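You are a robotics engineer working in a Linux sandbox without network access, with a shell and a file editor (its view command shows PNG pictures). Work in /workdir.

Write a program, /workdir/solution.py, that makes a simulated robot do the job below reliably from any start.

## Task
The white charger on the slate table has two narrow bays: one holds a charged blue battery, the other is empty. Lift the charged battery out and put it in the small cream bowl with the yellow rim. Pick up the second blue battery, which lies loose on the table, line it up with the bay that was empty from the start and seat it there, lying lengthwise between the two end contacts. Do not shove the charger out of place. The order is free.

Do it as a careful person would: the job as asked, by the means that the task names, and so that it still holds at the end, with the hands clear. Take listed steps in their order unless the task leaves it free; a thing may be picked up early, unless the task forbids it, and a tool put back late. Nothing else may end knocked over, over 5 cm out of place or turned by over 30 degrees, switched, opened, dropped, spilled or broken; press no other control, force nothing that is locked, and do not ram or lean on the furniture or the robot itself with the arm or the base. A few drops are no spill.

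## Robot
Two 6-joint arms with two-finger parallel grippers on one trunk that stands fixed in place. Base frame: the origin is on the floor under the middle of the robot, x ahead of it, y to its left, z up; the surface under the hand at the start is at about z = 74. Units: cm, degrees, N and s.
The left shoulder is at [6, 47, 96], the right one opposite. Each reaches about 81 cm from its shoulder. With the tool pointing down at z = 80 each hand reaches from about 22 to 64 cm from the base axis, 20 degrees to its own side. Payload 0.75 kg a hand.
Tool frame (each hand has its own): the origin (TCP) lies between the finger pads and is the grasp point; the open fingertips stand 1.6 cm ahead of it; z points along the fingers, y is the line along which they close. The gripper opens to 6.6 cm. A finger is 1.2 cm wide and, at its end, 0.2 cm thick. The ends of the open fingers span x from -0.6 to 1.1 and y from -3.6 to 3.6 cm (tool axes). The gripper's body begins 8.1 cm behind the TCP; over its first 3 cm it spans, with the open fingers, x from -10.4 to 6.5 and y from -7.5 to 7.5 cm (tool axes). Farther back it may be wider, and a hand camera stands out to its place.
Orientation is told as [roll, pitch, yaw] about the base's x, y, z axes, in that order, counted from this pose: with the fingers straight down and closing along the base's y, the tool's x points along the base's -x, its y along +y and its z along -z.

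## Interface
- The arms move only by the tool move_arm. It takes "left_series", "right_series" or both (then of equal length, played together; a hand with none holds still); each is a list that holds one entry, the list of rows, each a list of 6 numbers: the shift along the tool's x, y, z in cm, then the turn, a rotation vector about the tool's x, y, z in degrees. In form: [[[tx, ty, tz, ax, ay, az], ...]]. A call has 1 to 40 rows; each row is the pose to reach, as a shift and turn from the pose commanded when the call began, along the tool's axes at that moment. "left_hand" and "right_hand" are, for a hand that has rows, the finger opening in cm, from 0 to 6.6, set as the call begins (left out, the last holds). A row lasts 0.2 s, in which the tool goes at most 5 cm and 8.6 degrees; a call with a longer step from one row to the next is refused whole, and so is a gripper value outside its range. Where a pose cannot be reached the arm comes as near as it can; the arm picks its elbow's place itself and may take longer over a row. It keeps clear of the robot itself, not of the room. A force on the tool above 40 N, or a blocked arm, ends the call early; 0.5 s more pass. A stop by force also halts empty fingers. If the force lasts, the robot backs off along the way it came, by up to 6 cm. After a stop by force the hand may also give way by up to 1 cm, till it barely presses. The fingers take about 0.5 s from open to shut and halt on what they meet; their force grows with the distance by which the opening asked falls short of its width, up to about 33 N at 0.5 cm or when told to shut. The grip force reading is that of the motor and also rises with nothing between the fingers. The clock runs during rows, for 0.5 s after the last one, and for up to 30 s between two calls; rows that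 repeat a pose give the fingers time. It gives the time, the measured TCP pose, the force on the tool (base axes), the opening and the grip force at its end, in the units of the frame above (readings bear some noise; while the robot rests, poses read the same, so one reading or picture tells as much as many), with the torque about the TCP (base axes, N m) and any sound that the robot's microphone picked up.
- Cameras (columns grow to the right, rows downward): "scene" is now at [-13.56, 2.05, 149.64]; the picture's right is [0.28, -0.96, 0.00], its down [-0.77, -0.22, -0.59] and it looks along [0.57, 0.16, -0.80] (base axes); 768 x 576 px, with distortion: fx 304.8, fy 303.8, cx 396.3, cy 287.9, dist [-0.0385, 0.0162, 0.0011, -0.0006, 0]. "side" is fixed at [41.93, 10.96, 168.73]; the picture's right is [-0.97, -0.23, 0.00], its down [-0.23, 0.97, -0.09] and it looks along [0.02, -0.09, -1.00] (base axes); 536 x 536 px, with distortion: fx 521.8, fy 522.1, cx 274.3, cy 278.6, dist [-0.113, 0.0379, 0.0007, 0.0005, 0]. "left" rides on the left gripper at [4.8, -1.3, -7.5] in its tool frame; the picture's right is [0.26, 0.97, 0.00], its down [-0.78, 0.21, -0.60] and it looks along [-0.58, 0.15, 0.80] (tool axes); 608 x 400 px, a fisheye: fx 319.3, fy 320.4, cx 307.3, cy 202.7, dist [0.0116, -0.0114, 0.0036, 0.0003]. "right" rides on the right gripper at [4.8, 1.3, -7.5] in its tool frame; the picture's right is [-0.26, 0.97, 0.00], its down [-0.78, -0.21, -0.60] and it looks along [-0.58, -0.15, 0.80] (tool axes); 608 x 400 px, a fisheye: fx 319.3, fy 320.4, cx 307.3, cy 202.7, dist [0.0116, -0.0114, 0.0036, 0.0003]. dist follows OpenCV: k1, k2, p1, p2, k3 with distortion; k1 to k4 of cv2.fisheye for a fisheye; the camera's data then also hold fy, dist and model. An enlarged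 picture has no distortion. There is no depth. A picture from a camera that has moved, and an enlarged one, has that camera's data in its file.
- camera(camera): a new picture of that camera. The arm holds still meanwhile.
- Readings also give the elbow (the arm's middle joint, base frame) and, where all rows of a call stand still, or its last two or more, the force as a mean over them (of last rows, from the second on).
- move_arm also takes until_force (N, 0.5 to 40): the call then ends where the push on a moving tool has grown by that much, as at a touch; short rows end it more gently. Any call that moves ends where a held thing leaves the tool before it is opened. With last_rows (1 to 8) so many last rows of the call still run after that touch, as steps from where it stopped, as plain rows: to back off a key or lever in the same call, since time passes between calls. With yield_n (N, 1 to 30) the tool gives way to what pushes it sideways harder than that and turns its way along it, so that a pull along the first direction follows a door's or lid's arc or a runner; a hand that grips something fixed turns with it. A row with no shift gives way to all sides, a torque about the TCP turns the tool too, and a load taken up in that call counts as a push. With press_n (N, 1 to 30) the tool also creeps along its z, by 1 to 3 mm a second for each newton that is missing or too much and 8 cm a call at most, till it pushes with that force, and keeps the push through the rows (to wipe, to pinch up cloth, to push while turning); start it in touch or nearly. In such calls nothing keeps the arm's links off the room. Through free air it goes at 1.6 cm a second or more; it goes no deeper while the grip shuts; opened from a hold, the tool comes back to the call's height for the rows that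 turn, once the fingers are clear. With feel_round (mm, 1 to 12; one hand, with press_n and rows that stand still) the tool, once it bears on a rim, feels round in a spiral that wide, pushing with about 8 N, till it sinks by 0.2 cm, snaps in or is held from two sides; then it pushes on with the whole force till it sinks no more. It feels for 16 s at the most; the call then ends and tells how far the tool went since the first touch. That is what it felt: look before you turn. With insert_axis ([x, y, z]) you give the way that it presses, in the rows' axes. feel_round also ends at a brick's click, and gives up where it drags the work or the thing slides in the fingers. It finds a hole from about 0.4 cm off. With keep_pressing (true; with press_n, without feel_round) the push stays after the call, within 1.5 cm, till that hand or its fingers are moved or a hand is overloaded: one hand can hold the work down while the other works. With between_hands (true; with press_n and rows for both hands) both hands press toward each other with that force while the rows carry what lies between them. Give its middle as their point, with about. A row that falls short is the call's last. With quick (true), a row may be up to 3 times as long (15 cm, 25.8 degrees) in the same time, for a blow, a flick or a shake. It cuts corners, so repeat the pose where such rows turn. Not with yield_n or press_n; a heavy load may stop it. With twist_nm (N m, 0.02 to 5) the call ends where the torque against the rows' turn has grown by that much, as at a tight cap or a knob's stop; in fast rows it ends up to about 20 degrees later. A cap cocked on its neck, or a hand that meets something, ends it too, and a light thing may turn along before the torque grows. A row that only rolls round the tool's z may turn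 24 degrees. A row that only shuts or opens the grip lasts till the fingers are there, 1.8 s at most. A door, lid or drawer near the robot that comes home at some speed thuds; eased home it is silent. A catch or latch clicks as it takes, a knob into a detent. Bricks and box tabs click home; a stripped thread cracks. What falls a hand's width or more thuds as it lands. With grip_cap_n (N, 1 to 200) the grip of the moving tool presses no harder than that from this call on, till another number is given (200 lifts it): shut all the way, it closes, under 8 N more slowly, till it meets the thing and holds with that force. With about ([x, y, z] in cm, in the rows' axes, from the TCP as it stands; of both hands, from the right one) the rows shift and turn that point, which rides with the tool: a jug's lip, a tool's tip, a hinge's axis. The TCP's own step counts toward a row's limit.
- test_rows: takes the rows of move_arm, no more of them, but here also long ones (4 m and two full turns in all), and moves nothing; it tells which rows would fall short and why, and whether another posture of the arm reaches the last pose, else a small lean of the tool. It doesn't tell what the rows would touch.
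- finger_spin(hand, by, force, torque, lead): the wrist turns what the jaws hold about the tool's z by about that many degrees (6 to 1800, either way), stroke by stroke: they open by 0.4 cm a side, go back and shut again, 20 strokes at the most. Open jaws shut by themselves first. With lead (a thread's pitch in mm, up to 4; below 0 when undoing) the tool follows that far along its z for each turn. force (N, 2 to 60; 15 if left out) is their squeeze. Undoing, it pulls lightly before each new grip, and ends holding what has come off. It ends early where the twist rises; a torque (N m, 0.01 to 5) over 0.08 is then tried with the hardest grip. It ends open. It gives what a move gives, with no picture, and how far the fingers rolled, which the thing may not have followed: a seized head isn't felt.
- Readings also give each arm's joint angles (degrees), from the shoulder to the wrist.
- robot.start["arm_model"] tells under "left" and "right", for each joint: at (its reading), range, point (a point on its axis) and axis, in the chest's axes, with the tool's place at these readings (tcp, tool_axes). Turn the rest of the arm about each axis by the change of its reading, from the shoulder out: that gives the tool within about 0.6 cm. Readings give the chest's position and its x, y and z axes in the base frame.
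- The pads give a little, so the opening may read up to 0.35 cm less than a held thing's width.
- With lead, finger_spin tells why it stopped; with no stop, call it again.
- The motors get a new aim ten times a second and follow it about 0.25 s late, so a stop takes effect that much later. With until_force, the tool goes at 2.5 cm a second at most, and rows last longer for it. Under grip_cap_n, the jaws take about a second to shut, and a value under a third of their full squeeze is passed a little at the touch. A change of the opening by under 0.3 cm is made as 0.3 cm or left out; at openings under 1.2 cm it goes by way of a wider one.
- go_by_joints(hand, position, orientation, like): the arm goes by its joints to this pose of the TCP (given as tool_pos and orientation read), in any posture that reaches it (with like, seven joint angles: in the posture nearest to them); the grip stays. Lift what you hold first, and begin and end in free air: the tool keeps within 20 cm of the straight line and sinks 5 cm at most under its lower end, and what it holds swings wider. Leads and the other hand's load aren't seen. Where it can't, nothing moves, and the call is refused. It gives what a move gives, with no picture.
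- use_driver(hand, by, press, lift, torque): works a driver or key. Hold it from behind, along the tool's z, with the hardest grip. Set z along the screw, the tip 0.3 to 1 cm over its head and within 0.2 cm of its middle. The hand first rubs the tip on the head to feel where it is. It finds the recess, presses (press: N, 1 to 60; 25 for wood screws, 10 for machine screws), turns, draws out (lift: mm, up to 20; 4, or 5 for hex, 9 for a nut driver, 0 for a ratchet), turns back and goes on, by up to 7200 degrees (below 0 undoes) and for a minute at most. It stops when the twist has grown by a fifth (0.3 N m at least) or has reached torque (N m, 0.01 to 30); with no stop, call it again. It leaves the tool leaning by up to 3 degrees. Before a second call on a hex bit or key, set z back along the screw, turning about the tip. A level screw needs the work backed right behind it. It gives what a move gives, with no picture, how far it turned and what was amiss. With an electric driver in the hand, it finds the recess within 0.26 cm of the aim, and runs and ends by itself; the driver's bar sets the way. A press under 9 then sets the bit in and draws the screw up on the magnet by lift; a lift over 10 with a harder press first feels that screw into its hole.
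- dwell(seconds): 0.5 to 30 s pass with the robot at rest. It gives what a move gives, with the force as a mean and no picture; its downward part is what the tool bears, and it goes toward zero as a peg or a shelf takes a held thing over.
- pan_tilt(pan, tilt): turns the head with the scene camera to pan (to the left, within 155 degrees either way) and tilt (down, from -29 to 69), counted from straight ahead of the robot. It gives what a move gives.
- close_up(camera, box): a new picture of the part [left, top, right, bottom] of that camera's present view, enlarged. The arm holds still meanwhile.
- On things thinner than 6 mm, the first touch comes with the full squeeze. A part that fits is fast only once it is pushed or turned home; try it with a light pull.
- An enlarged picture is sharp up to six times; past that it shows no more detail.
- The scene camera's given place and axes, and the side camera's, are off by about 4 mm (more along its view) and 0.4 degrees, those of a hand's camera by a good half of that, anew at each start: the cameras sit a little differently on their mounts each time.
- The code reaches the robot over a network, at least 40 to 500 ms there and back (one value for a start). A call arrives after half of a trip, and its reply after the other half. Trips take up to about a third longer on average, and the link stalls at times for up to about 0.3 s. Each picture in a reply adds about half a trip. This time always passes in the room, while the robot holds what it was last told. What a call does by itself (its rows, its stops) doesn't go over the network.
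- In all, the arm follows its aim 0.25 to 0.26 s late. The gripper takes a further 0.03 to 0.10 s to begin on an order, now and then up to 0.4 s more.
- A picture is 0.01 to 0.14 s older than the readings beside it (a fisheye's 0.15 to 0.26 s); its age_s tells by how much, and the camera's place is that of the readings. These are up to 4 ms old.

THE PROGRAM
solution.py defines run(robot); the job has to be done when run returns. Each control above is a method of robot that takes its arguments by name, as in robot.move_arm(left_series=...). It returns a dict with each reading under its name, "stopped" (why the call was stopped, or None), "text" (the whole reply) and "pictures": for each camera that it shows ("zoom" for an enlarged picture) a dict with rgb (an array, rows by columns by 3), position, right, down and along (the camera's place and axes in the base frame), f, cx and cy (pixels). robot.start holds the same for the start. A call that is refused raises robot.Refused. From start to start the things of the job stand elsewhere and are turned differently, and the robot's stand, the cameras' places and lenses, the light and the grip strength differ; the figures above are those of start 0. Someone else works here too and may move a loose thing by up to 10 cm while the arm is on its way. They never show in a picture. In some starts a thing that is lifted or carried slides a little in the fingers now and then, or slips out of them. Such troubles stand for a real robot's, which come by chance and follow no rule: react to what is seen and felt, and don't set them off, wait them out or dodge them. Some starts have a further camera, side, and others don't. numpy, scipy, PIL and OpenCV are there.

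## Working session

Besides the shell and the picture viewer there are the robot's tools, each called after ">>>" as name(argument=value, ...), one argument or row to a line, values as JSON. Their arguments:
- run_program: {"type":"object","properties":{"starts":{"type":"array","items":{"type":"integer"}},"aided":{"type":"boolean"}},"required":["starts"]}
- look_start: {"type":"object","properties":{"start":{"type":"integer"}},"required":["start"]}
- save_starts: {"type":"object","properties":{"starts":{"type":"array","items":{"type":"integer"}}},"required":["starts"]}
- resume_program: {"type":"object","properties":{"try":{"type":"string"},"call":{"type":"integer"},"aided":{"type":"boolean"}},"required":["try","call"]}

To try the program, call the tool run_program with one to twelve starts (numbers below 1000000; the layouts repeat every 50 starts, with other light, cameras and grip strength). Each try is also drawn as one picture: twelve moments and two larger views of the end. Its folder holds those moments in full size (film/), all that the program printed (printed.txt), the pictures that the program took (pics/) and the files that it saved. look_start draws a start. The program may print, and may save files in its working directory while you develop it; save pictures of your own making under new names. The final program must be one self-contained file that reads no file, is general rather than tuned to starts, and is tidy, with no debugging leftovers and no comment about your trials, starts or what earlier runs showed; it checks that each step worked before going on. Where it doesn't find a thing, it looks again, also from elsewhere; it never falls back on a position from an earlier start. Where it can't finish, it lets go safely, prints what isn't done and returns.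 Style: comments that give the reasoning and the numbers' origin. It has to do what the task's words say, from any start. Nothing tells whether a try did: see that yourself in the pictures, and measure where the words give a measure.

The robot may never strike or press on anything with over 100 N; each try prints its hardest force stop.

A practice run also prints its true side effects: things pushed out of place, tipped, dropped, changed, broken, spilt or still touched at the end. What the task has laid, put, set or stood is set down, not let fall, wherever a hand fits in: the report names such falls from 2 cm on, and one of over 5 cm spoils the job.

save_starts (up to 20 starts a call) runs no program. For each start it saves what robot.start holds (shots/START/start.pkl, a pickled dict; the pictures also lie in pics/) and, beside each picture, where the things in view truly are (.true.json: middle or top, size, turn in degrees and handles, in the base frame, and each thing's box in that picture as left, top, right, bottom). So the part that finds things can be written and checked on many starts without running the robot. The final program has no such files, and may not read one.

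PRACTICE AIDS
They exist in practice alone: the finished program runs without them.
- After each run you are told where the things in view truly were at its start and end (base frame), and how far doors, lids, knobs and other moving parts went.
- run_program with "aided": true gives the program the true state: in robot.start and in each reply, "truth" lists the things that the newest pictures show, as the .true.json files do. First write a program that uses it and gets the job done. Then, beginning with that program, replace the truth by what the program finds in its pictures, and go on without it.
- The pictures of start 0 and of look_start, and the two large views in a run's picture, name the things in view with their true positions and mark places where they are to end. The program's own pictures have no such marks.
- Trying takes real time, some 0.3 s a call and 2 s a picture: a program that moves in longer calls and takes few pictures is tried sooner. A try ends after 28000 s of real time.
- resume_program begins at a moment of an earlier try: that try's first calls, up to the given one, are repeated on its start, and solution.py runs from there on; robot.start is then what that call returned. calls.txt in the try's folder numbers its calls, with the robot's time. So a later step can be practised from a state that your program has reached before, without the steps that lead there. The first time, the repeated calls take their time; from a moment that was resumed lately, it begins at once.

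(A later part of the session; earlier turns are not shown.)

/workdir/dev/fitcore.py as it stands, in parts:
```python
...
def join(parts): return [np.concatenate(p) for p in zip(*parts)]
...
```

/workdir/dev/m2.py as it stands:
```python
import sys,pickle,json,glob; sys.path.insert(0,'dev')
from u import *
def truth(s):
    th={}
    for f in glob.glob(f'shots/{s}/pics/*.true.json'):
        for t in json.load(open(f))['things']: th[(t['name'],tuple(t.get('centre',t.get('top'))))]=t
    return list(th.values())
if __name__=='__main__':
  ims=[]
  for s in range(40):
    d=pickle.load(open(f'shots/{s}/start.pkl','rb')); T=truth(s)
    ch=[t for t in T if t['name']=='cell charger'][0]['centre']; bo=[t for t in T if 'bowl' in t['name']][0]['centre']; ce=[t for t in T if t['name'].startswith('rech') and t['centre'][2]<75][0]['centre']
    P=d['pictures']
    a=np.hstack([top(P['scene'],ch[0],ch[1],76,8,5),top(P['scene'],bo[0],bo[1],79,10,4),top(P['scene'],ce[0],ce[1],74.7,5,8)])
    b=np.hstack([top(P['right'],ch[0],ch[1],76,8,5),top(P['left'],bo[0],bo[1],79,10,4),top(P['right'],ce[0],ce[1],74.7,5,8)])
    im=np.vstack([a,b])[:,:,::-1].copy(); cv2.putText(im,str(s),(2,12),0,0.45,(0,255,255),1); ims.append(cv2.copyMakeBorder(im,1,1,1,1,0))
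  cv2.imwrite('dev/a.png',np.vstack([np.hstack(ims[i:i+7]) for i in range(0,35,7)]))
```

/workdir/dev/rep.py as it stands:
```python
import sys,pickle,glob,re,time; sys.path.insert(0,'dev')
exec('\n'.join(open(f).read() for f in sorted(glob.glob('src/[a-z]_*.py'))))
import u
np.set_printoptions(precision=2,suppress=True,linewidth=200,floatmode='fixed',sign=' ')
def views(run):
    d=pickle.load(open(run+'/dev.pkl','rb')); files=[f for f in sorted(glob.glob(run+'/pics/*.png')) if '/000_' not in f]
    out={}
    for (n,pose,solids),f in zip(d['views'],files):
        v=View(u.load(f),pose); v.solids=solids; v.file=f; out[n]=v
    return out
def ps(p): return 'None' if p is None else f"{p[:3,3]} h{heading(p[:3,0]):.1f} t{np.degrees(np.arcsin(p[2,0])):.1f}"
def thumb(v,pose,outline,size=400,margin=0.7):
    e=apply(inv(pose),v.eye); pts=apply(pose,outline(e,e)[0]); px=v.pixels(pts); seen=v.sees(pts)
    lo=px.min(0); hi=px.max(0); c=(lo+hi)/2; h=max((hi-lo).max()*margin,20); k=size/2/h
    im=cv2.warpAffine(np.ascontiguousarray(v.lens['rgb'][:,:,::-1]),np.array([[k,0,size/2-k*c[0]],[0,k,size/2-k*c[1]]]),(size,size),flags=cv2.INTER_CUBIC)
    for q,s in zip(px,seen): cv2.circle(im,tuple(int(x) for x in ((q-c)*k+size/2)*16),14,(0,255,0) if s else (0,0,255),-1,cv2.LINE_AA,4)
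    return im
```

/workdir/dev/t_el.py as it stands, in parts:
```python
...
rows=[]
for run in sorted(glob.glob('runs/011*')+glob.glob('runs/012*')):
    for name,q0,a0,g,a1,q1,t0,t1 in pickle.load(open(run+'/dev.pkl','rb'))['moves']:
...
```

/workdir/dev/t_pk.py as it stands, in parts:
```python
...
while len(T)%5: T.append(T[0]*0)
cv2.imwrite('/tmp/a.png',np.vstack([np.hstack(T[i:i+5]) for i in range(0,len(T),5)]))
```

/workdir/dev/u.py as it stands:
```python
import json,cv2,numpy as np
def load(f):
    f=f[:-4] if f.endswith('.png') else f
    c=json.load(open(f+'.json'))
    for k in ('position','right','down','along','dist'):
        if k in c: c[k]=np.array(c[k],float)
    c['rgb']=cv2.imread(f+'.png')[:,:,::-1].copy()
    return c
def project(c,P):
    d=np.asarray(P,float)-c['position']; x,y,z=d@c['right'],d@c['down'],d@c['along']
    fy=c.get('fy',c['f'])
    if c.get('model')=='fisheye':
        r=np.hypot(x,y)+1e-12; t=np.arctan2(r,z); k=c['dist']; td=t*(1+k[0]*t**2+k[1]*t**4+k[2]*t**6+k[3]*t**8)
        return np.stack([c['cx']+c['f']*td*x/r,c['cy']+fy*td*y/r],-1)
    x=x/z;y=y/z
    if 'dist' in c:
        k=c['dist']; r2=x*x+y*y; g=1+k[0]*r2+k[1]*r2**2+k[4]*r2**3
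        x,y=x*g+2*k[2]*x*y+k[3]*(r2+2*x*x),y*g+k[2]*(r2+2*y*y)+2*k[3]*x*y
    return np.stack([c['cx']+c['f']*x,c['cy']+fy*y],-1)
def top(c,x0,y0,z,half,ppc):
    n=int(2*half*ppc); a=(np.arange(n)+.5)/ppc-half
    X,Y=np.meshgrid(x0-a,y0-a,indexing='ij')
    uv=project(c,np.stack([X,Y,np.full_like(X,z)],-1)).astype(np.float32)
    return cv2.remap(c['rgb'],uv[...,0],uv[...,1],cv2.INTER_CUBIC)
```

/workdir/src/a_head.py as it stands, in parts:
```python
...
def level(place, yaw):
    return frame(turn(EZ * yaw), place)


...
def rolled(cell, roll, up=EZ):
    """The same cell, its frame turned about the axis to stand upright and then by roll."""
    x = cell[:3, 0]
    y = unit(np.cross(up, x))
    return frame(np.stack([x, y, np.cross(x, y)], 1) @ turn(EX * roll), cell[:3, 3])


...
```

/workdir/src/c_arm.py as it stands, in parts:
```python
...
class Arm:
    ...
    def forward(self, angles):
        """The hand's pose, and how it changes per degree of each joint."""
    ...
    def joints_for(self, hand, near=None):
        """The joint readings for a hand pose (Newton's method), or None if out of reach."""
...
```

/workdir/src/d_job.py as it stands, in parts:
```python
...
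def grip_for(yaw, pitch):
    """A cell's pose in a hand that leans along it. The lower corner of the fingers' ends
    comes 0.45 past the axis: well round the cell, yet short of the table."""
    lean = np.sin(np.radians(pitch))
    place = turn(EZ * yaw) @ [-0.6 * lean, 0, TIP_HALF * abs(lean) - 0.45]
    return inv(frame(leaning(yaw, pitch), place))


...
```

```bash
cd /workdir && for s in 0 4 6; do echo "== $s"; awk '/truth/{k=$0; sub(/^ *[0-9.]+ +/,"",k); if(k!=p) print; p=k; next} /PICK|SEAT|PUT_IN|LAY_DOWN|set_fingers|STOPPED/{print}' runs/012_start$s/dev.txt | cut -c1-110 | awk '$1>(s==0?150:50)' s=$s | head -48; done
```

```text
== 0
 157.3       truth [([51.3, -2.1, 76.7], -90.0, 9), ([51.0, 2.3, 79.7], -90.0, 3)]
 165.5       truth [([51.3, -2.1, 76.7], -90.0, 9), ([51.3, 2.2, 78.2], -90.0, 3)]
 168.4       truth [([51.3, -2.1, 76.7], -90.0, 9), ([51.0, 2.0, 77.7], -92.0, 5)]
 180.9       truth [([51.3, -2.1, 76.7], -90.0, 9), ([51.1, 2.1, 77.7], -90.0, 3)]
 190.4       truth [([51.3, -2.1, 76.7], -90.0, 9), ([51.2, 2.3, 78.1], -90.0, 3)]
 194.9       truth [([51.3, -2.1, 76.7], -90.0, 9), ([51.2, 2.1, 78.2], -91.0, 4)]
 194.9       truth [([51.3, -2.1, 76.7], -90.0, 9), ([51.2, 2.2, 78.2], -91.0, 4)]
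 207.7       truth [([51.3, -2.1, 76.7], -90.0, 9), ([51.3, 2.2, 78.2], -89.0, 3)]
 210.9       truth [([51.0, -2.1, 76.7], -89.0, 8), ([50.7, 1.9, 77.3], -90.0, 2)]
 212.8   set_fingers right 2.3 -> 2.25 F 0.0 
 216.7       truth [([51.0, -2.5, 76.7], -89.0, 8), ([50.8, 1.8, 76.7], -89.0, 9)]
 223.8 PICK charged left
 225.0   set_fingers left 1.9 -> 1.91 F 0.1 
 242.9       truth [([51.1, -2.5, 76.7], -92.0, 27), ([50.8, 1.7, 76.7], -89.0, 9)]
 244.6   set_fingers left 0 -> 1.27 F 32.4 
 247.7       truth [([51.2, -2.2, 78.7], -87.0, 27), ([50.8, 2.2, 76.7], -89.0, 21)]
 247.7 PUT_IN_BOWL charged left
 253.6       truth [([48.0, 20.8, 82.3], -49.0, 36), ([50.8, 2.2, 76.7], -89.0, 21)]
 259.0   set_fingers left 2.3 -> 2.25 F 0.0 
 262.9       truth [([48.7, 20.9, 75.2], -28.0, 34), ([50.8, 2.2, 76.7], -89.0, 21)]
== 4
  51.9       truth [([51.3, -2.1, 76.7], -90.0, 9), ([42.3, -23.7, 76.5], -96.0, 5)]
  51.9 SEAT loose right
  58.8       truth [([51.3, -2.1, 76.7], -90.0, 9), ([51.0, 2.2, 79.9], -91.0, 23)]
  58.8       truth [([51.3, -2.1, 76.7], -90.0, 9), ([51.0, 2.2, 80.0], -91.0, 23)]
  70.5       truth [([51.3, -2.1, 76.7], -90.0, 9), ([51.2, 2.0, 78.2], -91.0, 24)]
  72.9       truth [([51.2, -2.1, 76.7], -90.0, 9), ([50.9, 2.0, 77.0], -91.0, 23)]
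  74.3   set_fingers right 2.3 -> 2.21 F 0.2 
  78.1       truth [([51.1, -2.7, 76.7], -89.0, 21), ([50.8, 2.0, 76.7], -90.0, 9)]
  85.1 PICK charged left
  86.3   set_fingers left 1.9 -> 1.92 F 0.1 
 101.8       truth [([51.1, -2.7, 76.7], -89.0, 21), ([50.9, 2.0, 76.7], -90.0, 9)]
 103.0   set_fingers left 0 -> 1.3 F 33.1 
 106.0       truth [([51.3, -2.6, 78.3], -90.0, 19), ([50.9, 1.8, 76.7], -90.0, 15)]
 106.0 PUT_IN_BOWL charged left
 108.4 STOPPED stopped in row 4 (left hand): the held thing left the tool; the commanded pose is now the measu
 109.4   set_fingers left 2.6 -> 2.59 F 0.1 
 116.2       truth [([50.5, -2.7, 77.3], -95.0, 27), ([50.9, 1.8, 76.7], -90.0, 15)]
 129.5 PICK charged right
 130.8   set_fingers right 1.9 -> 1.86 F 0.1 
 155.5 PICK charged right
 156.2   set_fingers right 1.9 -> 1.86 F 0.1 
 181.1 PICK charged right
 181.8   set_fingers right 1.9 -> 1.86 F 0.1 
 206.7 PICK charged right
 207.4   set_fingers right 1.9 -> 1.86 F 0.0 
 232.6 PICK charged right
 233.3   set_fingers right 1.9 -> 1.86 F 0.1 
 238.9 PICK charged right
 241.0   set_fingers right 1.9 -> 1.86 F 0.0 
 251.7       truth [([50.6, -2.8, 77.3], -90.0, 18), ([50.9, 1.9, 76.7], -90.0, 15)]
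 254.4       truth [([50.7, -2.9, 77.3], -88.0, 19), ([50.9, 1.9, 76.7], -90.0, 15)]
 257.1       truth [([50.8, -3.0, 77.3], -87.0, 18), ([50.9, 1.9, 76.7], -90.0, 15)]
 258.6   set_fingers right 0 -> 1.27 F 33.9 
 261.6       truth [([50.7, -3.3, 78.3], -85.0, 20), ([51.1, 1.8, 76.7], -89.0, 8)]
 261.6 LAY_DOWN charged right
 275.0       truth [([29.9, -0.7, 76.1], 30.0, 15), ([51.1, 1.8, 76.7], -89.0, 8)]
 278.6   set_fingers right 2.3 -> 1.97 F 0.0 
 282.4       truth [([29.8, -0.7, 74.7], 29.0, 1), ([51.1, 1.8, 76.7], -89.0, 8)]
 289.4 PICK charged left
 290.2   set_fingers left 3.0 -> 3.0 F 0.0 
 309.9   set_fingers left 0 -> 1.24 F 33.5 
 312.8       truth [([29.7, -0.7, 76.6], 28.0, 4), ([51.1, 1.8, 76.7], -89.0, 8)]
 312.8 PUT_IN_BOWL charged left
 323.1       truth [([33.7, 24.6, 82.0], -50.0, 4), ([51.1, 1.8, 76.7], -89.0, 8)]
 328.1   set_fingers left 2.3 -> 2.27 F 0.1 
 331.9       truth [([34.0, 24.4, 75.2], -50.0, 23), ([51.1, 1.8, 76.7], -89.0, 8)]
== 6
  54.1       truth [([51.2, -12.1, 76.7], -90.0, 9), ([51.0, -7.8, 80.1], 90.0, 4)]
  60.8       truth [([51.2, -12.1, 76.7], -90.0, 9), ([51.2, -7.8, 78.2], 90.0, 3)]
  63.3       truth [([51.2, -12.1, 76.7], -90.0, 9), ([51.0, -7.9, 77.1], 91.0, 3)]
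  65.0   set_fingers right 2.3 -> 2.24 F 0.0 
  68.8       truth [([51.2, -12.0, 76.7], -90.0, 6), ([51.0, -7.6, 76.7], 91.0, 21)]
  75.9 PICK charged right
  76.7   set_fingers right 1.9 -> 1.94 F 0.1 
  91.8   set_fingers right 0 -> 1.27 F 33.6 
  94.8       truth [([51.2, -12.0, 78.6], -90.0, 6), ([51.0, -7.5, 76.7], 91.0, 27)]
  94.8 LAY_DOWN charged right
 101.4       truth [([29.8, -0.2, 76.5], -90.0, 8), ([51.0, -7.5, 76.7], 91.0, 27)]
 105.5   set_fingers right 2.3 -> 2.24 F 0.0 
 109.3       truth [([29.7, -0.3, 74.7], -90.0, 9), ([51.0, -7.5, 76.7], 91.0, 27)]
 116.2 PICK charged left
 117.2   set_fingers left 3.0 -> 3.0 F 0.2 
 137.0   set_fingers left 0 -> 1.27 F 33.1 
 140.1       truth [([29.7, -0.3, 76.4], -89.0, 10), ([51.0, -7.5, 76.7], 91.0, 27)]
 140.1 PUT_IN_BOWL charged left
 145.8       truth [([44.1, 15.4, 81.9], -90.0, 8), ([51.0, -7.5, 76.7], 91.0, 27)]
 151.3   set_fingers left 2.3 -> 2.27 F 0.0 
 155.1       truth [([44.0, 14.9, 75.2], -90.0, 9), ([51.0, -7.5, 76.7], 91.0, 27)]
```

```bash
cd /workdir && awk '$1>=84 && $1<=137' runs/012_start4/dev.txt | grep -v "truth" | cut -c1-200
```

```text
  85.1   travel right to [ 36.00 -36.00 104.00] err [ 0.05  0.04 -0.35 -0.22  0.47 -0.09] q [20 -6 99 -3 91 20] 
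  85.1 PICK charged left
  86.3   set_fingers left 1.9 -> 1.92 F 0.1 
  93.7   travel left to [48.82 -0.55 82.27] err [-0.00 -0.12 -0.14 -0.11  0.00 -0.25] q [ 53  53  51 -15  57  63] 
  93.7     fit#51 charger 137/138 [ 50.56   1.09  75.91] h0.6 t-0.3 moved [ 0.48  0.31 -0.09  0.93  0.33  0.20]
  93.7   correct left by [-0.48 -0.31  0.09 -0.93 -0.33 -0.20] off [ 0.29  0.03  0.02 -3.31 -0.35 -1.44] shift [-0.21  0.14 -0.02] 
  93.7     fit#51 cell 72/83 [51.60 -1.60 76.72] h0.9 t-0.9 moved [-0.09 -0.43  0.00  0.02  0.12  1.52]
  93.7     fit#51 cell 72/83 [51.60 -1.60 76.72] h0.9 t-0.9 moved [-0.08  0.07  0.00  0.02  0.12  1.53]
  97.2   move left err [-0.10  0.09 -0.24  0.23  0.29 -0.34] 
  97.2     fit#53 charger 126/126 [ 50.14   0.78  76.02] h0.3 t-0.1 moved [ 0.06  0.01  0.02 -0.09  0.11 -0.06]
  97.2   correct left by [-0.06 -0.01 -0.02  0.09 -0.11  0.06] off [ 0.34  0.05  0.03 -3.50 -0.33 -1.28] shift [-0.27  0.12 -0.02] 
  97.2     fit#53 cell 65/73 [51.61 -1.62 76.72] h0.5 t-0.5 moved [ 0.00 -0.02 -0.00 -0.00 -0.37 -0.43]
  97.2     fit#53 cell 65/73 [51.61 -1.62 76.72] h0.5 t-0.5 moved [ 0.00 -0.02 -0.00 -0.00 -0.37 -0.43]
  99.5   move left err [ 0.02 -0.06 -0.17  0.01 -0.10 -0.16] 
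  99.5     fit#55 charger 121/122 [ 50.08   0.80  76.00] h0.3 t-0.0 moved [ 0.00  0.02  0.00 -0.17  0.04 -0.04]
  99.5   correct left by [-0.00 -0.02 -0.00  0.17 -0.04  0.04] off [ 0.37  0.05  0.03 -3.65 -0.21 -1.21] shift [-0.26  0.05 -0.02] 
  99.5     fit#55 cell 69/84 [51.59 -1.62 76.71] h0.7 t-0.6 moved [-0.02 -0.00 -0.00  0.00  0.06  0.26]
  99.5     fit#55 cell 69/84 [51.59 -1.62 76.71] h0.7 t-0.6 moved [-0.02 -0.00 -0.00  0.00  0.06  0.26]
 101.8   inch left err [-0.05  0.04  0.02  0.06 -1.02  0.19] 
 101.8     fit#57 charger 120/120 [ 50.13   0.78  75.99] h0.4 t0.0 moved [ 0.05  0.01 -0.01  0.00 -0.03  0.01]
 101.8   correct left by [-0.05 -0.01  0.01 -0.00  0.03 -0.01] off [ 0.39  0.04  0.02 -3.62 -0.18 -1.23] shift [-0.28  0.05 -0.02] 
 101.8     fit#57 cell 68/83 [51.56 -1.63 76.71] h0.8 t-0.9 moved [-0.03 -0.01 -0.00 -0.00  0.34  0.07]
 101.8     fit#57 cell 68/83 [51.56 -1.63 76.71] h0.8 t-0.9 moved [-0.03 -0.01 -0.00 -0.00  0.34  0.07]
 103.0   set_fingers left 0 -> 1.3 F 33.1 
 106.0   move left err [-0.09  0.12 -0.53  0.50  0.43  0.35] 
 106.0     fit#60 charger 112/112 [ 50.11   0.63  76.05] h0.4 t-0.0 moved [ 0.03 -0.14  0.05  0.01  0.01 -0.00]
 106.0   correct left by [-0.03  0.14 -0.05 -0.01 -0.01  0.00] off [ 0.35  0.07  0.04 -3.62 -0.26 -1.23] shift [-0.34  0.17 -0.03] 
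 106.0     fit#60 cell 60/76 [51.86 -1.46 78.19] h-0.9 t-0.2 moved [ 0.42 -0.03 -0.15 -0.02 -1.13 -2.04]
 106.0     fit#60 cell 60/76 [51.86 -1.46 78.19] h-0.9 t-0.2 moved [ 0.17 -0.03 -0.14 -0.02 -1.13 -2.04]
 106.0   check_hold held [-0.51 -0.02  0.58] axis [-0.90 -0.03  0.43] open 1.3 
 106.0 PUT_IN_BOWL charged left
 108.4 STOPPED stopped in row 4 (left hand): the held thing left the tool; the commanded pose is now the measured one
 108.4 LET_GO charged left
 109.4   set_fingers left 2.6 -> 2.59 F 0.1 
 109.4 TROUBLE Trouble('the left arm was stopped: stopped in row 4 (left hand): the held thing left the tool; the commanded pose is now the measured one')
 109.4 SURVEY
 115.4   travel left to [  36.00   36.00  104.00] err [ 0.05 -0.10 -0.28  0.48  0.06 -0.17] q [20 -6 98  3 88 22] 
 116.2     fit#66 charger 203/206 [ 49.45   0.35  76.63] h1.0 t0.7 moved [-0.55 -0.05  0.63  0.11 -0.73  0.98]
 116.2     bowl#66 [ 34.00  25.25  74.00] h0.0 t0.0
 122.3   travel left to [ 51.84  14.28  90.91] err [-0.03  0.05 -0.14  0.10  0.12 -0.03] q [ 25  34  72  37  63 -76] 
 122.3     fit#68 charger 182/197 [ 49.98   0.71  75.96] h1.0 t0.3 moved [ 0.00  0.36 -0.04  0.01 -0.29  0.00]
 122.3   correct left by [-0.00 -0.36  0.04 -0.01  0.29 -0.00] off [ 0.47  0.09  0.00 -3.57 -0.06 -0.99] shift [-0.14 -0.08 -0.01] 
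 122.3     cells#68 ['[ 51.37   2.59  76.72] h0.0 t0.0 L1.00', '[51.37 -2.72 76.72] h24.0 t0.0 L0.98']
 122.3     fit#68 cell 60/70 [ 51.30   2.70  76.71] h-0.7 t-1.6 moved [-0.06  0.10 -0.00  0.00  1.60 -0.67]
 122.3     fit#68 cell 60/70 [ 51.30   2.70  76.71] h-0.7 t-1.6 moved [-0.06  0.10 -0.00  0.00  1.60 -0.67]
 122.3     fit#68 cell 67/90 [51.11 -2.70 76.71] h14.2 t-5.1 moved [-0.26  0.01 -0.00 -2.08  4.67 -9.77]
 122.3     fit#68 cell 67/90 [51.11 -2.70 76.71] h14.2 t-5.1 moved [-0.26  0.01 -0.00 -2.08  4.67 -9.77]
 122.3   survey charger [ 49.98   0.35  76.00] h1.0 t0.0 bowl [ 34.00  25.25  74.00] h0.0 t0.0 loose [ 51.30   2.70  76.71] h-0.7 t-1.6 charged [51.11 -2.70 76.71] h14.2 t-5.1 missing set() 
 122.3 CARRY charged
 122.3   plan None 
 122.3   plan right grip axis [-0.91  0.00  0.42] pitch 25 roll 0 
 129.5   travel left to [  36.00   36.00  104.00] err [ 0.03  0.07 -0.28  0.15  0.47  0.27] q [19 -6 99  4 88 21] 
 129.5 PICK charged right
 130.8   set_fingers right 1.9 -> 1.86 F 0.1 
 136.3   travel right to [48.81 -3.29 82.31] err [ 0.01 -0.14 -0.69 -0.68  0.62 -0.28] q [ 49  50  56 -16  61  41] 
 136.3     fit#72 charger 117/117 [ 50.02   0.28  75.93] h0.6 t-0.1 moved [ 0.04 -0.07 -0.07 -0.79  0.08 -0.33]
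 136.3   correct right by [-0.04  0.07  0.07  0.79 -0.08  0.33] off [-0.20 -0.16 -0.11  3.41 -3.42 -0.50] shift [-0.30 -0.23 -0.05] 
 136.3     fit#72 cell 19/86 [51.16 -2.65 76.76] h19.7 t-3.8 moved [ 0.05  0.05  0.05  0.77 -1.08  5.46]
 136.3     fit#72 cell 59/73 [51.30 -1.84 76.88] h1.2 t-14.8 moved [-0.35 -0.04  0.24 -2.24  9.60 -7.74]
 136.3 LET_GO charged right
 136.3 TROUBLE Trouble('the right arm cannot reach along its way')
 136.3 SURVEY
```

```bash
cd /workdir && cat dev/t_plan.py; cat > /tmp/t2.py <<'E'
exec(open('dev/rep.py').read())
st=pickle.load(open('shots/0/start.pkl','rb'))
arms=[Arm(None,n,dict(st)) for n in('left','right')]
for cx in (44.65,49.65,54.6):
  for cy in (0,-5,-10):
    for bay,name in ((2.2,'seat'),(-2.2,'pick')):
      for arm in arms:
        out=[]
        for roll in ((0,5,10,20) if name=='seat' else (0,5)):
          row=[]
          for pitch in (15,25,35,45):
            cell=rolled(level([cx+BAY_X,cy+bay,76.7+0.4],0),-roll*arm.side)
            lo=arm.low.copy(); arm.low[2]=21
            q=arm.joints_for(cell@inv(grip_for(0,pitch))); arm.low=lo
            row.append(' --' if q is None else f'{q[2]:3.0f}')
          out.append(f'r{roll}:'+''.join(row))
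        print(cx,cy,name,arm.name[0],' '.join(out))
E
python3 /tmp/t2.py
```

```text
import sys,pickle,time; sys.path.insert(0,'dev')
import glob
exec('\n'.join(open(f).read() for f in sorted(glob.glob('src/[a-z]_*.py'))))
from m2 import truth
np.set_printoptions(precision=1,suppress=True,linewidth=200)
class Rb: pass
def desc(job,plan,goals,cell):
    if plan is None: return 'None'
    arm,grip,roll=plan; c,g=job.cheapest(arm,grip,goals); h=g@inv(grip); hp=rolled(cell,roll)@inv(grip)
    return f"{arm.name[0]} p{np.degrees(np.arcsin(grip[2,0]*-np.sign(grip[0,0]))):.0f} r{roll:.0f} q{arm.joints_for(hp).round().astype(int)} -> {g[:2,3]} h{heading(g[:3,0]):.0f} r{np.degrees(np.arcsin(g[2,1])):.0f} c{c:.1f} q{arm.joints_for(h).round().astype(int)}",g
for s in map(int,sys.argv[1:]):
    d=pickle.load(open(f'shots/{s}/start.pkl','rb')); T=truth(s); r=Rb(); r.start=d; job=Job(r)
    ch=[t for t in T if t['name']=='cell charger'][0]['centre']; bo=[t for t in T if 'bowl' in t['name']][0]['centre']; ce=[t for t in T if t['name'].startswith('rech') and t['centre'][2]<75][0]
    job.charger=level([*ch[:2],76],0); job.bowl=level([*bo[:2],74],0); job.bay=level([BAY_X,BAY_Y,CELL_R],0)
    cell=level(ce['centre'],ce['yaw']+90); t0=time.time()
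    p=job.plan(cell,job.bay_goals()); print(s,'loose',desc(job,p,job.bay_goals(),cell)[0])
    cell=job.charger@level([BAY_X,-BAY_Y,CELL_R],0); p=job.plan(cell,job.bowl_goals())
    if p is None:
        sp=job.table_goals(); p=job.plan(cell,sp); t,cell2=desc(job,p,sp,cell); print('   relay',t); cell=cell2; p=job.plan(cell,job.bowl_goals())
    print('   bowl',desc(job,p,job.bowl_goals(),cell)[0],f'{time.time()-t0:.1f}s')
44.65 0 seat l r0: 52 63 70 75 r5: 59 68 75 79 r10: 65 74 79 83 r20: 75 82 87 90
44.65 0 seat r r0: -- 43 54 60 r5: 39 52 60 65 r10: 49 59 66 70 r20: 62 70 75 78
44.65 0 pick l r0: -- 43 53 60 r5: 39 52 60 65
44.65 0 pick r r0: 52 63 70 76 r5: 59 69 75 80
44.65 -5 seat l r0: -- 40 51 57 r5: 35 49 58 63 r10: 46 57 64 68 r20: 60 68 73 76
44.65 -5 seat r r0: 55 65 72 77 r5: 61 70 77 81 r10: 67 75 81 85 r20: 77 84 89 91
44.65 -5 pick l r0: -- -- -- -- r5: -- -- -- 41
44.65 -5 pick r r0: 70 78 85 90 r5: 75 83 89 93
44.65 -10 seat l r0: -- -- -- -- r5: -- -- -- -- r10: -- -- 40 46 r20: 37 49 55 58
44.65 -10 seat r r0: 71 80 86 91 r5: 76 84 90 94 r10: 81 88 94 97 r20: 88 95100103
44.65 -10 pick l r0: -- -- -- -- r5: -- -- -- --
44.65 -10 pick r r0: 83 90 97101 r5: 87 94100104
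49.65 0 seat l r0: -- 48 58 65 r5: 41 55 64 70 r10: 49 61 69 74 r20: 61 71 77 81
49.65 0 seat r r0: -- -- 37 47 r5: -- -- 46 54 r10: -- 43 53 59 r20: 45 57 64 68
49.65 0 pick l r0: -- -- 36 47 r5: -- -- 46 54
49.65 0 pick r r0: -- 48 59 66 r5: 41 55 64 70
49.65 -5 seat l r0: -- -- -- 44 r5: -- -- 42 51 r10: -- 39 50 57 r20: 42 55 62 66
49.65 -5 seat r r0: 33 50 61 68 r5: 44 57 66 72 r10: 52 63 71 76 r20: 63 73 79 83
49.65 -5 pick l r0: -- -- -- -- r5: -- -- -- --
49.65 -5 pick r r0: 55 66 75 81 r5: 61 71 79 84
49.65 -10 seat l r0: -- -- -- -- r5: -- -- -- -- r10: -- -- -- -- r20: -- -- 39 45
49.65 -10 seat r r0: 57 68 76 82 r5: 63 73 80 86 r10: 68 77 84 89 r20: 76 84 91 94
49.65 -10 pick l r0: -- -- -- -- r5: -- -- -- --
49.65 -10 pick r r0: 70 79 87 93 r5: 74 83 90 96
54.6 0 seat l r0: -- -- 41 52 r5: -- 32 48 57 r10: -- 42 55 62 r20: 41 56 65 70
54.6 0 seat r r0: -- -- -- -- r5: -- -- -- -- r10: -- -- -- 44 r20: -- 36 49 55
54.6 0 pick l r0: -- -- -- -- r5: -- -- -- --
54.6 0 pick r r0: -- -- 41 52 r5: -- 33 49 57
54.6 -5 seat l r0: -- -- -- -- r5: -- -- -- -- r10: -- -- -- -- r20: -- -- 46 53
54.6 -5 seat r r0: -- -- 44 55 r5: -- 37 51 60 r10: -- 45 57 64 r20: 44 58 67 72
54.6 -5 pick l r0: -- -- -- -- r5: -- -- -- --
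54.6 -5 pick r r0: -- 50 62 70 r5: 40 56 66 73
54.6 -10 seat l r0: -- -- -- -- r5: -- -- -- -- r10: -- -- -- -- r20: -- -- -- --
54.6 -10 seat r r0: 33 52 64 71 r5: 43 58 68 75 r10: 50 63 72 78 r20: 60 71 79 84
54.6 -10 pick l r0: -- -- -- -- r5: -- -- -- --
54.6 -10 pick r r0: 53 66 75 82 r5: 58 70 79 85
```

```bash
cd /workdir && for s in 0 1 3 4 5 6; do echo == $s; awk '/SEAT/{on=1} /CARRY|TROUBLE/{on=0} on && /inch|watch|move r|move l/' runs/012_start$s/dev.txt | cut -c1-100; done
```

```text
== 0
  64.0   watch in bay frame [-0.52  0.25  3.21] h-0.0 t4.0 held [-0.55  0.04  0.02] [-0.93  0.03  0.
  67.6   move right err [-0.16 -0.02 -0.25 -0.14  0.28  0.17] 
  69.2   inch right err [ 0.14  0.09  0.02  0.05 -0.31 -0.30] 
  70.9   inch right err [-0.25 -0.14 -0.50 -0.52  0.60  0.15] 
  75.2   move right err [-0.14 -0.10 -0.49 -0.60  0.67  0.03] 
  92.6   move right err [ 0.02 -0.10  0.03 -0.19 -0.15  0.19] 
  97.5   move right err [-0.04 -0.05 -0.19 -0.18  0.06 -0.02] 
 157.3   watch in bay frame [-0.21  0.19  3.02] h-0.0 t1.9 held [-0.37  0.02 -0.27] [-0.87  0.00  0.
 160.6   move right err [-0.15 -0.04 -0.20 -0.29  0.29 -0.08] 
 162.2   inch right err [ 0.01 -0.06 -0.34 -0.26 -0.06 -0.22] 
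 163.8   inch right err [-0.11 -0.20 -0.38 -0.63  0.36 -0.24] 
 165.5   inch right err [ 0.04  0.03 -0.11 -0.36 -0.06  0.23] 
 165.5   watch in bay frame [ 0.06  0.01  1.50] h1.6 t0.1 held [-0.37  0.01 -0.26] [-0.87  0.03  0.4
 168.4   inch right err [ 0.20 -0.05  0.29 -0.20  1.26 -0.57] 
 168.4   watch in bay frame [-0.22 -0.18  1.01] h-1.6 t-2.3 held [-0.35  0.01 -0.23] [-0.86  0.01  0
 171.4   move right err [-0.21 -0.12 -0.56 -0.41  0.68  0.12] 
 173.1   inch right err [-0.11  0.06 -0.12  0.29  0.28 -0.27] 
 174.7   inch right err [-0.07  0.07 -0.04  0.01 -0.03  0.04] 
 176.2   inch right err [-0.10 -0.06  0.01 -0.23  0.11 -0.08] 
 177.6   inch right err [-0.06 -0.14 -0.27 -0.41 -0.24 -0.28] 
 179.3   inch right err [-0.16 -0.01 -0.34 -0.16  0.01  0.02] 
 180.9   inch right err [-0.07 -0.05 -0.62 -0.31 -0.09  0.02] 
 180.9   watch in bay frame [-0.06 -0.05  0.92] h-0.3 t-1.7 held [-0.33 -0.03 -0.19] [-0.85 -0.00  0
 184.0   move right err [-0.24 -0.14 -0.67 -0.14  0.74 -0.15] 
 185.6   inch right err [-0.15  0.06 -0.12  0.37  0.02  0.15] 
 187.3   inch right err [-0.04  0.11  0.05  0.67 -0.22 -0.20] 
 188.7   inch right err [-0.03  0.01  0.16  0.10 -0.55  0.32] 
 190.4   inch right err [ 0.02  0.09 -0.20  0.34 -0.48 -0.18] 
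 190.4   watch in bay frame [ 0.06  0.11  1.44] h0.6 t2.7 held [-0.38 -0.00 -0.24] [-0.87  0.02  0.5
 193.3   move right err [-0.08 -0.05 -0.14 -0.07  0.20 -0.12] 
 194.9   inch right err [-0.01 -0.03 -0.14 -0.12  0.20  0.01] 
 194.9   watch in bay frame [-0.05 -0.06  1.46] h-1.6 t-2.7 held [-0.32 -0.05 -0.24] [-0.85 -0.02  0
 198.0   move right err [-0.18 -0.03 -0.49 -0.05  0.29 -0.15] 
 199.6   inch right err [-0.10 -0.02  0.02 -0.11  0.05 -0.31] 
 201.1   inch right err [-0.17 -0.09 -0.59 -0.86 -0.19  0.05] 
 202.8   inch right err [-0.04 -0.11 -0.51 -0.84 -0.31  0.02] 
 204.4   inch right err [-0.20 -0.21 -0.57 -0.90  0.12 -0.20] 
 206.1   inch right err [-0.21 -0.18 -0.45 -0.51 -0.06 -0.29] 
 207.7   inch right err [ 0.04 -0.02 -0.13 -0.10 -0.72 -0.32] 
 207.7   watch in bay frame [ 0.06 -0.00  1.46] h0.1 t0.7 held [-0.33 -0.04 -0.24] [-0.85 -0.01  0.5
 210.9   inch right err [-0.04 -0.20 -0.15 -1.13  1.11 -0.19] 
 210.9   watch in bay frame [-0.18 -0.31  0.55] h-0.1 t-0.4 held [-0.33 -0.03 -0.19] [-0.85  0.00  0
 216.7   move right err [-0.08 -0.01 -0.33 -0.03  0.06 -0.20] 
== 1
  76.4   watch in bay frame [-0.24  0.17  3.03] h0.6 t1.7 held [-0.23 -0.01 -0.42] [-0.99  0.00  0.1
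  81.1   move right err [-0.07 -0.01 -0.16 -0.09 -0.05  0.06] 
  82.9   inch right err [ 0.15  0.04  0.04  0.16 -0.24 -0.23] 
  84.8   inch right err [-0.03 -0.02  0.00 -0.15  0.43  0.20] 
  84.8   watch in bay frame [-0.02 -0.03  1.56] h-0.3 t-2.2 held [-0.21 -0.01 -0.35] [-0.98 -0.00  0
  88.8   inch right err [-0.01 -0.03 -0.14 -0.38  2.38  0.01] 
  88.8   watch in bay frame [ 0.01 -0.03  0.24] h0.4 t-0.7 held [-0.26 -0.00 -0.33] [-0.99  0.00  0.
  96.3   move right err [ 0.01  0.10 -0.15  0.17  0.04  0.11] 
== 3
  63.4   watch in bay frame [-0.17  0.12  3.20] h-0.6 t1.5 held [-0.10 -0.03 -0.36] [-0.99 -0.01  0.
  66.9   move right err [ 0.05  0.09  0.04  0.22 -0.17  0.07] 
  68.3   inch right err [ 0.03  0.06 -0.10  0.05  0.03 -0.22] 
  68.3   watch in bay frame [ 0.06  0.06  1.47] h0.2 t-1.6 held [-0.09 -0.03 -0.34] [-0.98 -0.01  0.
  71.1   inch right err [-0.05 -0.08 -0.16 -0.69  2.32 -0.28] 
  71.1   watch in bay frame [-0.11 -0.06  0.20] h-0.4 t-1.7 held [-0.09 -0.03 -0.35] [-0.99 -0.01  0
  76.8   move right err [-0.18  0.01 -0.27 -0.06  0.33  0.00] 
== 4
  58.8   watch in bay frame [-0.13  0.02  3.21] h0.1 t-0.4 held [-0.21  0.02  0.17] [-0.82  0.01  0.
  61.9   move right err [-0.09 -0.04 -0.22  0.08  0.27  0.03] 
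  63.5   inch right err [-0.03 -0.02 -0.30  0.15  0.10 -0.06] 
  64.9   inch right err [-0.03 -0.04 -0.35  0.07  0.16 -0.06] 
  66.2   inch right err [-0.18 -0.15 -0.50 -0.32  0.57  0.03] 
  67.8   inch right err [-0.05 -0.10 -0.38 -0.07  0.25 -0.09] 
  69.2   inch right err [-0.04 -0.10 -0.34 -0.10  0.33 -0.17] 
  70.5   inch right err [ 0.01 -0.09 -0.23 -0.22 -0.00  0.14] 
  70.5   watch in bay frame [ 0.01 -0.13  1.40] h-0.5 t-0.6 held [-0.19  0.00  0.14] [-0.81 -0.00  0
  72.9   inch right err [ 0.06 -0.07 -0.09 -0.25  1.38  0.07] 
  72.9   watch in bay frame [-0.18 -0.15  0.29] h0.4 t-0.6 held [-0.19  0.02  0.15] [-0.82  0.01  0.
  78.1   move right err [-0.06 -0.11 -0.44 -0.44  0.37 -0.24] 
== 5
  62.4   watch in bay frame [-0.42  0.50  3.45] h178.7 t1.3 held [-0.20 -0.03 -0.29] [ 0.95  0.02 -0
  66.2   move right err [ 0.05 -0.21 -0.06 -0.22 -0.01  0.06] 
  67.8   inch right err [-0.01  0.10 -0.19  0.52  0.45 -0.21] 
  69.3   inch right err [-0.12 -0.11 -0.24 -0.19  0.66  0.13] 
  70.9   inch right err [ 0.00 -0.05 -0.23  0.05  0.43 -0.29] 
  70.9   watch in bay frame [-0.02 -0.06  1.39] h180.0 t0.4 held [-0.19 -0.05 -0.34] [ 0.95  0.01 -0
  73.6   inch right err [-0.07 -0.05 -0.13 -0.18  0.89  0.07] 
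  73.6   watch in bay frame [ 0.26 -0.11 -0.08] h-179.2 t-3.1 held [-0.48 -0.10  0.18] [ 0.97 -0.00 
  79.2   move right err [-0.26 -0.20 -0.60 -0.50  0.62 -0.36] 
== 6
  54.1   watch in bay frame [-0.16  0.03  3.39] h179.7 t3.1 held [-0.30 -0.04 -0.35] [ 0.94  0.00 -0
  57.6   move right err [-0.22 -0.22 -0.40 -0.23  0.53 -0.04] 
  59.4   inch right err [-0.05  0.09  0.14  0.37 -0.28 -0.08] 
  60.8   inch right err [-0.02  0.03 -0.12  0.04 -0.32 -0.17] 
  60.8   watch in bay frame [-0.03  0.08  1.42] h179.3 t-0.4 held [-0.29 -0.02 -0.36] [ 0.94  0.01 -
  63.3   inch right err [-0.07 -0.07 -0.18 -0.78  0.26 -0.07] 
  63.3   watch in bay frame [-0.20 -0.09  0.35] h-179.9 t-0.8 held [-0.30 -0.03 -0.32] [ 0.95  0.01 
  68.8   move right err [-0.12 -0.20 -0.37 -0.12  0.49 -0.15] 
```

```bash
cd /workdir && awk '$1>=232 && $1<=262' runs/012_start4/dev.txt | grep -v "truth" | cut -c1-170; awk '$1>=157 && $1<=169' runs/012_start0/dev.txt | grep "fit" | cut -c1-170
```

```text
 232.6   travel left to [  36.00   36.00  104.00] err [ 0.04 -0.02 -0.24  0.36  0.46 -0.11] q [19 -6 98  3 88 21] 
 232.6 PICK charged right
 233.3   set_fingers right 1.9 -> 1.86 F 0.1 
 238.9   travel right to [48.73 -3.38 82.29] err [ 0.10 -0.11 -0.70 -0.18  0.54 -0.46] q [ 49  50  58 -17  60  40] 
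 238.9     fit#108 charger 115/115 [ 49.98   0.36  75.97] h1.0 t-0.0 moved [-0.01  0.01 -0.03 -0.06  0.03 -0.04]
 238.9   correct right by [ 0.01 -0.01  0.03  0.06 -0.03  0.04] off [-0.21 -0.16 -0.10  3.53 -3.56 -0.66] shift [-0.29 -0.27 -0.06] 
 238.9     fit#108 cell 20/89 [51.32 -2.61 76.73] h18.2 t-7.4 moved [ 0.21  0.10  0.01 -0.71  3.14  2.39]
 238.9     fit#108 cell 59/72 [51.22 -1.90 77.00] h-0.8 t-14.5 moved [-0.40 -0.12  0.34 -1.51 10.38 -6.36]
 238.9 CARRY charged
 238.9   plan None 
 238.9   plan right grip axis [-0.82  0.00  0.57] pitch 35 roll 3 
 238.9 PICK charged right
 241.0   set_fingers right 1.9 -> 1.86 F 0.0 
 243.2   travel right to [48.71 -2.12 82.63] err [ 0.05 -0.11 -0.72 -0.51  0.50 -0.52] q [ 51  54  48 -20  68  59] 
 243.2     fit#111 charger 95/95 [ 50.03   0.42  75.97] h1.1 t0.0 moved [ 0.05  0.07 -0.03  0.36 -0.00  0.12]
 243.2   correct right by [-0.05 -0.07  0.03 -0.36  0.00 -0.12] off [-0.17 -0.18 -0.11  3.29 -3.19 -0.53] shift [-0.31 -0.19 -0.04] 
 243.2     fit#111 cell 79/93 [51.03 -1.93 77.21] h0.4 t-15.4 moved [-0.19 -0.03  0.22  0.28  0.83  1.04]
 243.2     fit#111 cell 79/93 [51.03 -1.93 77.21] h0.4 t-15.4 moved [-0.19 -0.03  0.22  0.28  0.83  1.04]
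 246.1   move right err [-0.02 -0.13 -0.72 -0.21  0.57 -0.46] 
 246.1     fit#113 charger 92/92 [ 49.96   0.35  76.01] h1.1 t0.0 moved [-0.02  0.00  0.01 -0.03 -0.05  0.13]
 246.1   correct right by [ 0.02 -0.00 -0.01  0.03  0.05 -0.13] off [-0.18 -0.18 -0.11  3.32 -3.16 -0.43] shift [-0.29 -0.17 -0.04] 
 246.1     fit#113 cell 64/82 [51.05 -1.91 77.19] h1.1 t-15.7 moved [ 0.03  0.02 -0.02  0.19  0.29  0.71]
 246.1     fit#113 cell 64/82 [51.05 -1.91 77.19] h1.1 t-15.7 moved [ 0.03  0.02 -0.02  0.19  0.29  0.71]
 248.2   move right err [-0.04 -0.04 -0.74 -0.26  0.72 -0.27] 
 248.2     fit#115 charger 93/93 [ 50.03   0.37  76.00] h0.9 t-0.0 moved [ 0.04  0.02  0.00  0.03  0.01 -0.10]
 248.2   correct right by [-0.04 -0.02 -0.00 -0.03 -0.01  0.10] off [-0.17 -0.18 -0.11  3.31 -3.17 -0.52] shift [-0.32 -0.20 -0.04] 
 248.2     fit#115 cell 75/98 [51.09 -1.92 77.17] h1.1 t-15.4 moved [ 0.04 -0.01 -0.02  0.01 -0.27  0.01]
 248.2     fit#115 cell 75/98 [51.09 -1.92 77.17] h1.1 t-15.4 moved [ 0.04 -0.01 -0.02  0.01 -0.27  0.01]
 249.9   inch right err [-0.04 -0.03 -0.26 -0.33  0.61 -0.16] 
 251.7   inch right err [-0.35 -0.35 -0.97 -1.11  0.82 -0.27] 
 251.7     fit#118 charger 93/93 [ 50.05   0.36  75.99] h1.1 t0.0 moved [ 0.07  0.01 -0.01 -0.16 -0.03  0.09]
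 251.7   correct right by [-0.07 -0.01  0.01  0.16  0.03 -0.09] off [-0.16 -0.18 -0.11  3.42 -3.26 -0.43] shift [-0.38 -0.26 -0.04] 
 251.7     fit#118 cell 66/97 [51.15 -2.09 77.18] h3.3 t-15.4 moved [ 0.06 -0.17  0.01  0.56  0.03  2.02]
 251.7     fit#118 cell 66/97 [51.16 -2.09 77.17] h3.3 t-15.4 moved [-0.18  0.08  0.07 -0.76 -0.16 -2.78]
 254.4   inch right err [-0.35 -0.30 -0.93 -2.18  0.45  0.07] 
 254.4     fit#120 charger 90/90 [ 49.95   0.40  75.96] h1.1 t-0.0 moved [-0.03  0.04 -0.04 -0.04  0.01  0.08]
 254.4   correct right by [ 0.03 -0.04  0.04  0.04 -0.01 -0.08] off [-0.19 -0.20 -0.11  3.43 -3.26 -0.37] shift [-0.38 -0.29 -0.04] 
 254.4     fit#120 cell 70/91 [51.25 -2.19 77.16] h5.7 t-15.0 moved [ 0.09 -0.10 -0.02  0.64 -0.38  2.23]
 254.4     fit#120 cell 70/90 [51.27 -2.19 77.14] h5.8 t-14.9 moved [-0.12 -0.12  0.03  0.67 -0.44  2.32]
 257.1   inch right err [-0.27 -0.33 -0.85 -2.99  0.30 -0.28] 
 257.1     fit#122 charger 85/85 [ 49.98   0.32  75.99] h1.0 t0.1 moved [-0.00 -0.03 -0.01  0.02 -0.09 -0.04]
 257.1   correct right by [ 0.00  0.03  0.01 -0.02  0.09  0.04] off [-0.19 -0.21 -0.12  3.51 -3.19 -0.46] shift [-0.34 -0.26 -0.03] 
 257.1     fit#122 cell 70/92 [51.30 -2.23 77.16] h6.9 t-14.7 moved [ 0.05 -0.04 -0.00  0.32 -0.22  1.09]
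 257.1     fit#122 cell 70/92 [51.30 -2.23 77.16] h6.9 t-14.7 moved [-0.18 -0.07  0.06  0.32 -0.24  1.10]
 258.6   set_fingers right 0 -> 1.27 F 33.9 
 261.6   move right err [-0.17 -0.06 -1.19 -0.49  0.85  0.08] 
 261.6     fit#125 charger 81/81 [ 50.04   0.29  76.00] h0.7 t-0.1 moved [ 0.05 -0.07 -0.00  0.15  0.15 -0.27]
 261.6   correct right by [-0.05  0.07  0.00 -0.15 -0.15  0.27] off [-0.12 -0.21 -0.12  3.33 -3.21 -0.62] shift [-0.38 -0.21 -0.03] 
 261.6     fit#125 cell 73/96 [51.25 -2.42 78.14] h8.7 t-14.9 moved [ 0.14  0.01 -0.03  0.50 -0.56  1.54]
 261.6     fit#125 cell 73/96 [51.26 -2.42 78.14] h8.7 t-14.8 moved [-0.09 -0.02  0.04  0.51 -0.60  1.56]
 261.6   check_hold held [-1.05 -0.00 -0.42] axis [-0.83  0.06  0.55] open 1.27 
 261.6 LAY_DOWN charged right
 157.3     fit#72 charger 141/163 [50.00 -0.16 76.02] h0.0 t-0.0 moved [ 0.06 -0.04  0.02 -0.13  0.03 -0.04]
 157.3     fit#73 charger 113/116 [49.94 -0.14 76.02] h0.1 t0.0 moved [ 0.00 -0.02  0.02  0.15 -0.02  0.06]
 157.3     fit#73 cell 55/76 [ 51.40   2.23  79.58] h-0.4 t-0.1 moved [-0.00  0.00 -0.01 -0.00 -0.02 -0.32]
 157.3     fit#73 cell 55/76 [ 51.40   2.23  79.58] h-0.4 t-0.1 moved [-0.00  0.00 -0.01 -0.00 -0.02 -0.32]
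 157.3     fit#72 cell2 81/129 [ 51.28   2.27  79.74] h0.0 t1.9 moved [-0.12  0.05  0.16 -0.01 -2.03  0.39]
 165.5     fit#78 charger 116/142 [49.92 -0.09 76.02] h0.1 t0.0 moved [-0.02  0.03  0.02  0.06 -0.00  0.01]
 165.5     fit#79 charger 111/118 [49.92 -0.11 75.98] h0.1 t0.1 moved [-0.02  0.01 -0.02  0.04 -0.06  0.09]
 165.5     fit#79 cell 54/76 [ 51.68   2.06  78.05] h0.4 t-1.8 moved [ 0.13 -0.04 -0.17 -0.01  1.79  0.23]
 165.5     fit#79 cell 54/76 [ 51.68   2.06  78.05] h0.4 t-1.8 moved [ 0.12 -0.04 -0.17  0.00 -4.09 -0.79]
 165.5     fit#78 cell2 95/127 [ 51.55   2.09  78.21] h1.6 t0.1 moved [-0.13  0.03  0.17  0.05 -1.93  1.23]
 168.4     fit#81 charger 125/142 [49.94 -0.14 75.97] h0.0 t0.0 moved [ 0.00 -0.02 -0.03 -0.00 -0.01 -0.03]
 168.4     fit#82 charger 115/121 [49.95 -0.10 75.99] h-0.1 t-0.0 moved [ 0.02  0.02 -0.01  0.08  0.03 -0.11]
 168.4     fit#82 cell 52/67 [ 51.44   1.87  77.60] h-1.3 t-2.1 moved [ 0.16 -0.02 -0.16 -0.01  0.85 -0.92]
 168.4     fit#82 cell 48/67 [ 51.43   1.87  77.59] h-1.3 t-2.5 moved [ 0.15 -0.02 -0.17 -0.19 -4.67 -1.92]
 168.4     fit#81 cell2 81/122 [ 51.27   1.90  77.73] h-1.6 t-2.3 moved [-0.17  0.03  0.13 -0.00  0.18 -0.22]
```

```bash
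cd /workdir && cat > dev/t_lag.py <<'E'
exec(open('dev/rep.py').read())
import matplotlib; matplotlib.use('Agg'); import matplotlib.pyplot as plt
st=pickle.load(open('shots/0/start.pkl','rb')); arms={n:Arm(None,n,dict(st)) for n in('left','right')}
fig,ax=plt.subplots(2,3,figsize=(18,11)); ax=ax.ravel()
runs=sorted(glob.glob('runs/011*')+glob.glob('runs/012*')) if len(sys.argv)<2 else sys.argv[1:]
for k,run in enumerate(runs):
  for side,mk in(('left','o'),('right','^')):
    R=[]
    for name,q0,a0,g,a1,q1,t0,t1 in pickle.load(open(run+'/dev.pkl','rb'))['moves']:
        if name!=side: continue
        G=np.vstack([q0,g]); a=arms[name]; reach=np.linalg.norm((a.forward(q1)[0][:3,3]-a.points[1])[:2])
        d=np.zeros(6)
        for j in range(6):
            i=len(G)-1
            while i>0 and abs(G[i,j]-G[-1,j])<0.5: i-=1
            if abs(G[i,j]-G[-1,j])>=0.5 and abs(q1[j]-q0[j])>0.3: d[j]=np.sign(G[-1,j]-G[i,j])
        R.append((reach,d,a1-q1))
    for j in range(6):
        for s in(1,-1):
            P=np.array([(r+(0 if j==1 else 0),l[j]) for r,d,l in R if d[j]==s]).reshape(-1,2)
            ax[j].plot(P[:,0],P[:,1],mk,color=f'C{k%10}',mfc='none' if s>0 else f'C{k%10}',ms=6)
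r=np.linspace(25,70,20); ax[1].plot(r,-0.4-2.35*np.minimum(1,(r/55)**2),'k')
for a in ax: a.grid()
plt.tight_layout(); plt.savefig('/tmp/a.png',dpi=85)
E
python3 dev/t_lag.py
```

```text
Traceback (most recent call last):
  File "/workdir/dev/t_lag.py", line 2, in <module>
    import matplotlib; matplotlib.use('Agg'); import matplotlib.pyplot as plt
    ^^^^^^^^^^^^^^^^^
ModuleNotFoundError: No module named 'matplotlib'
```

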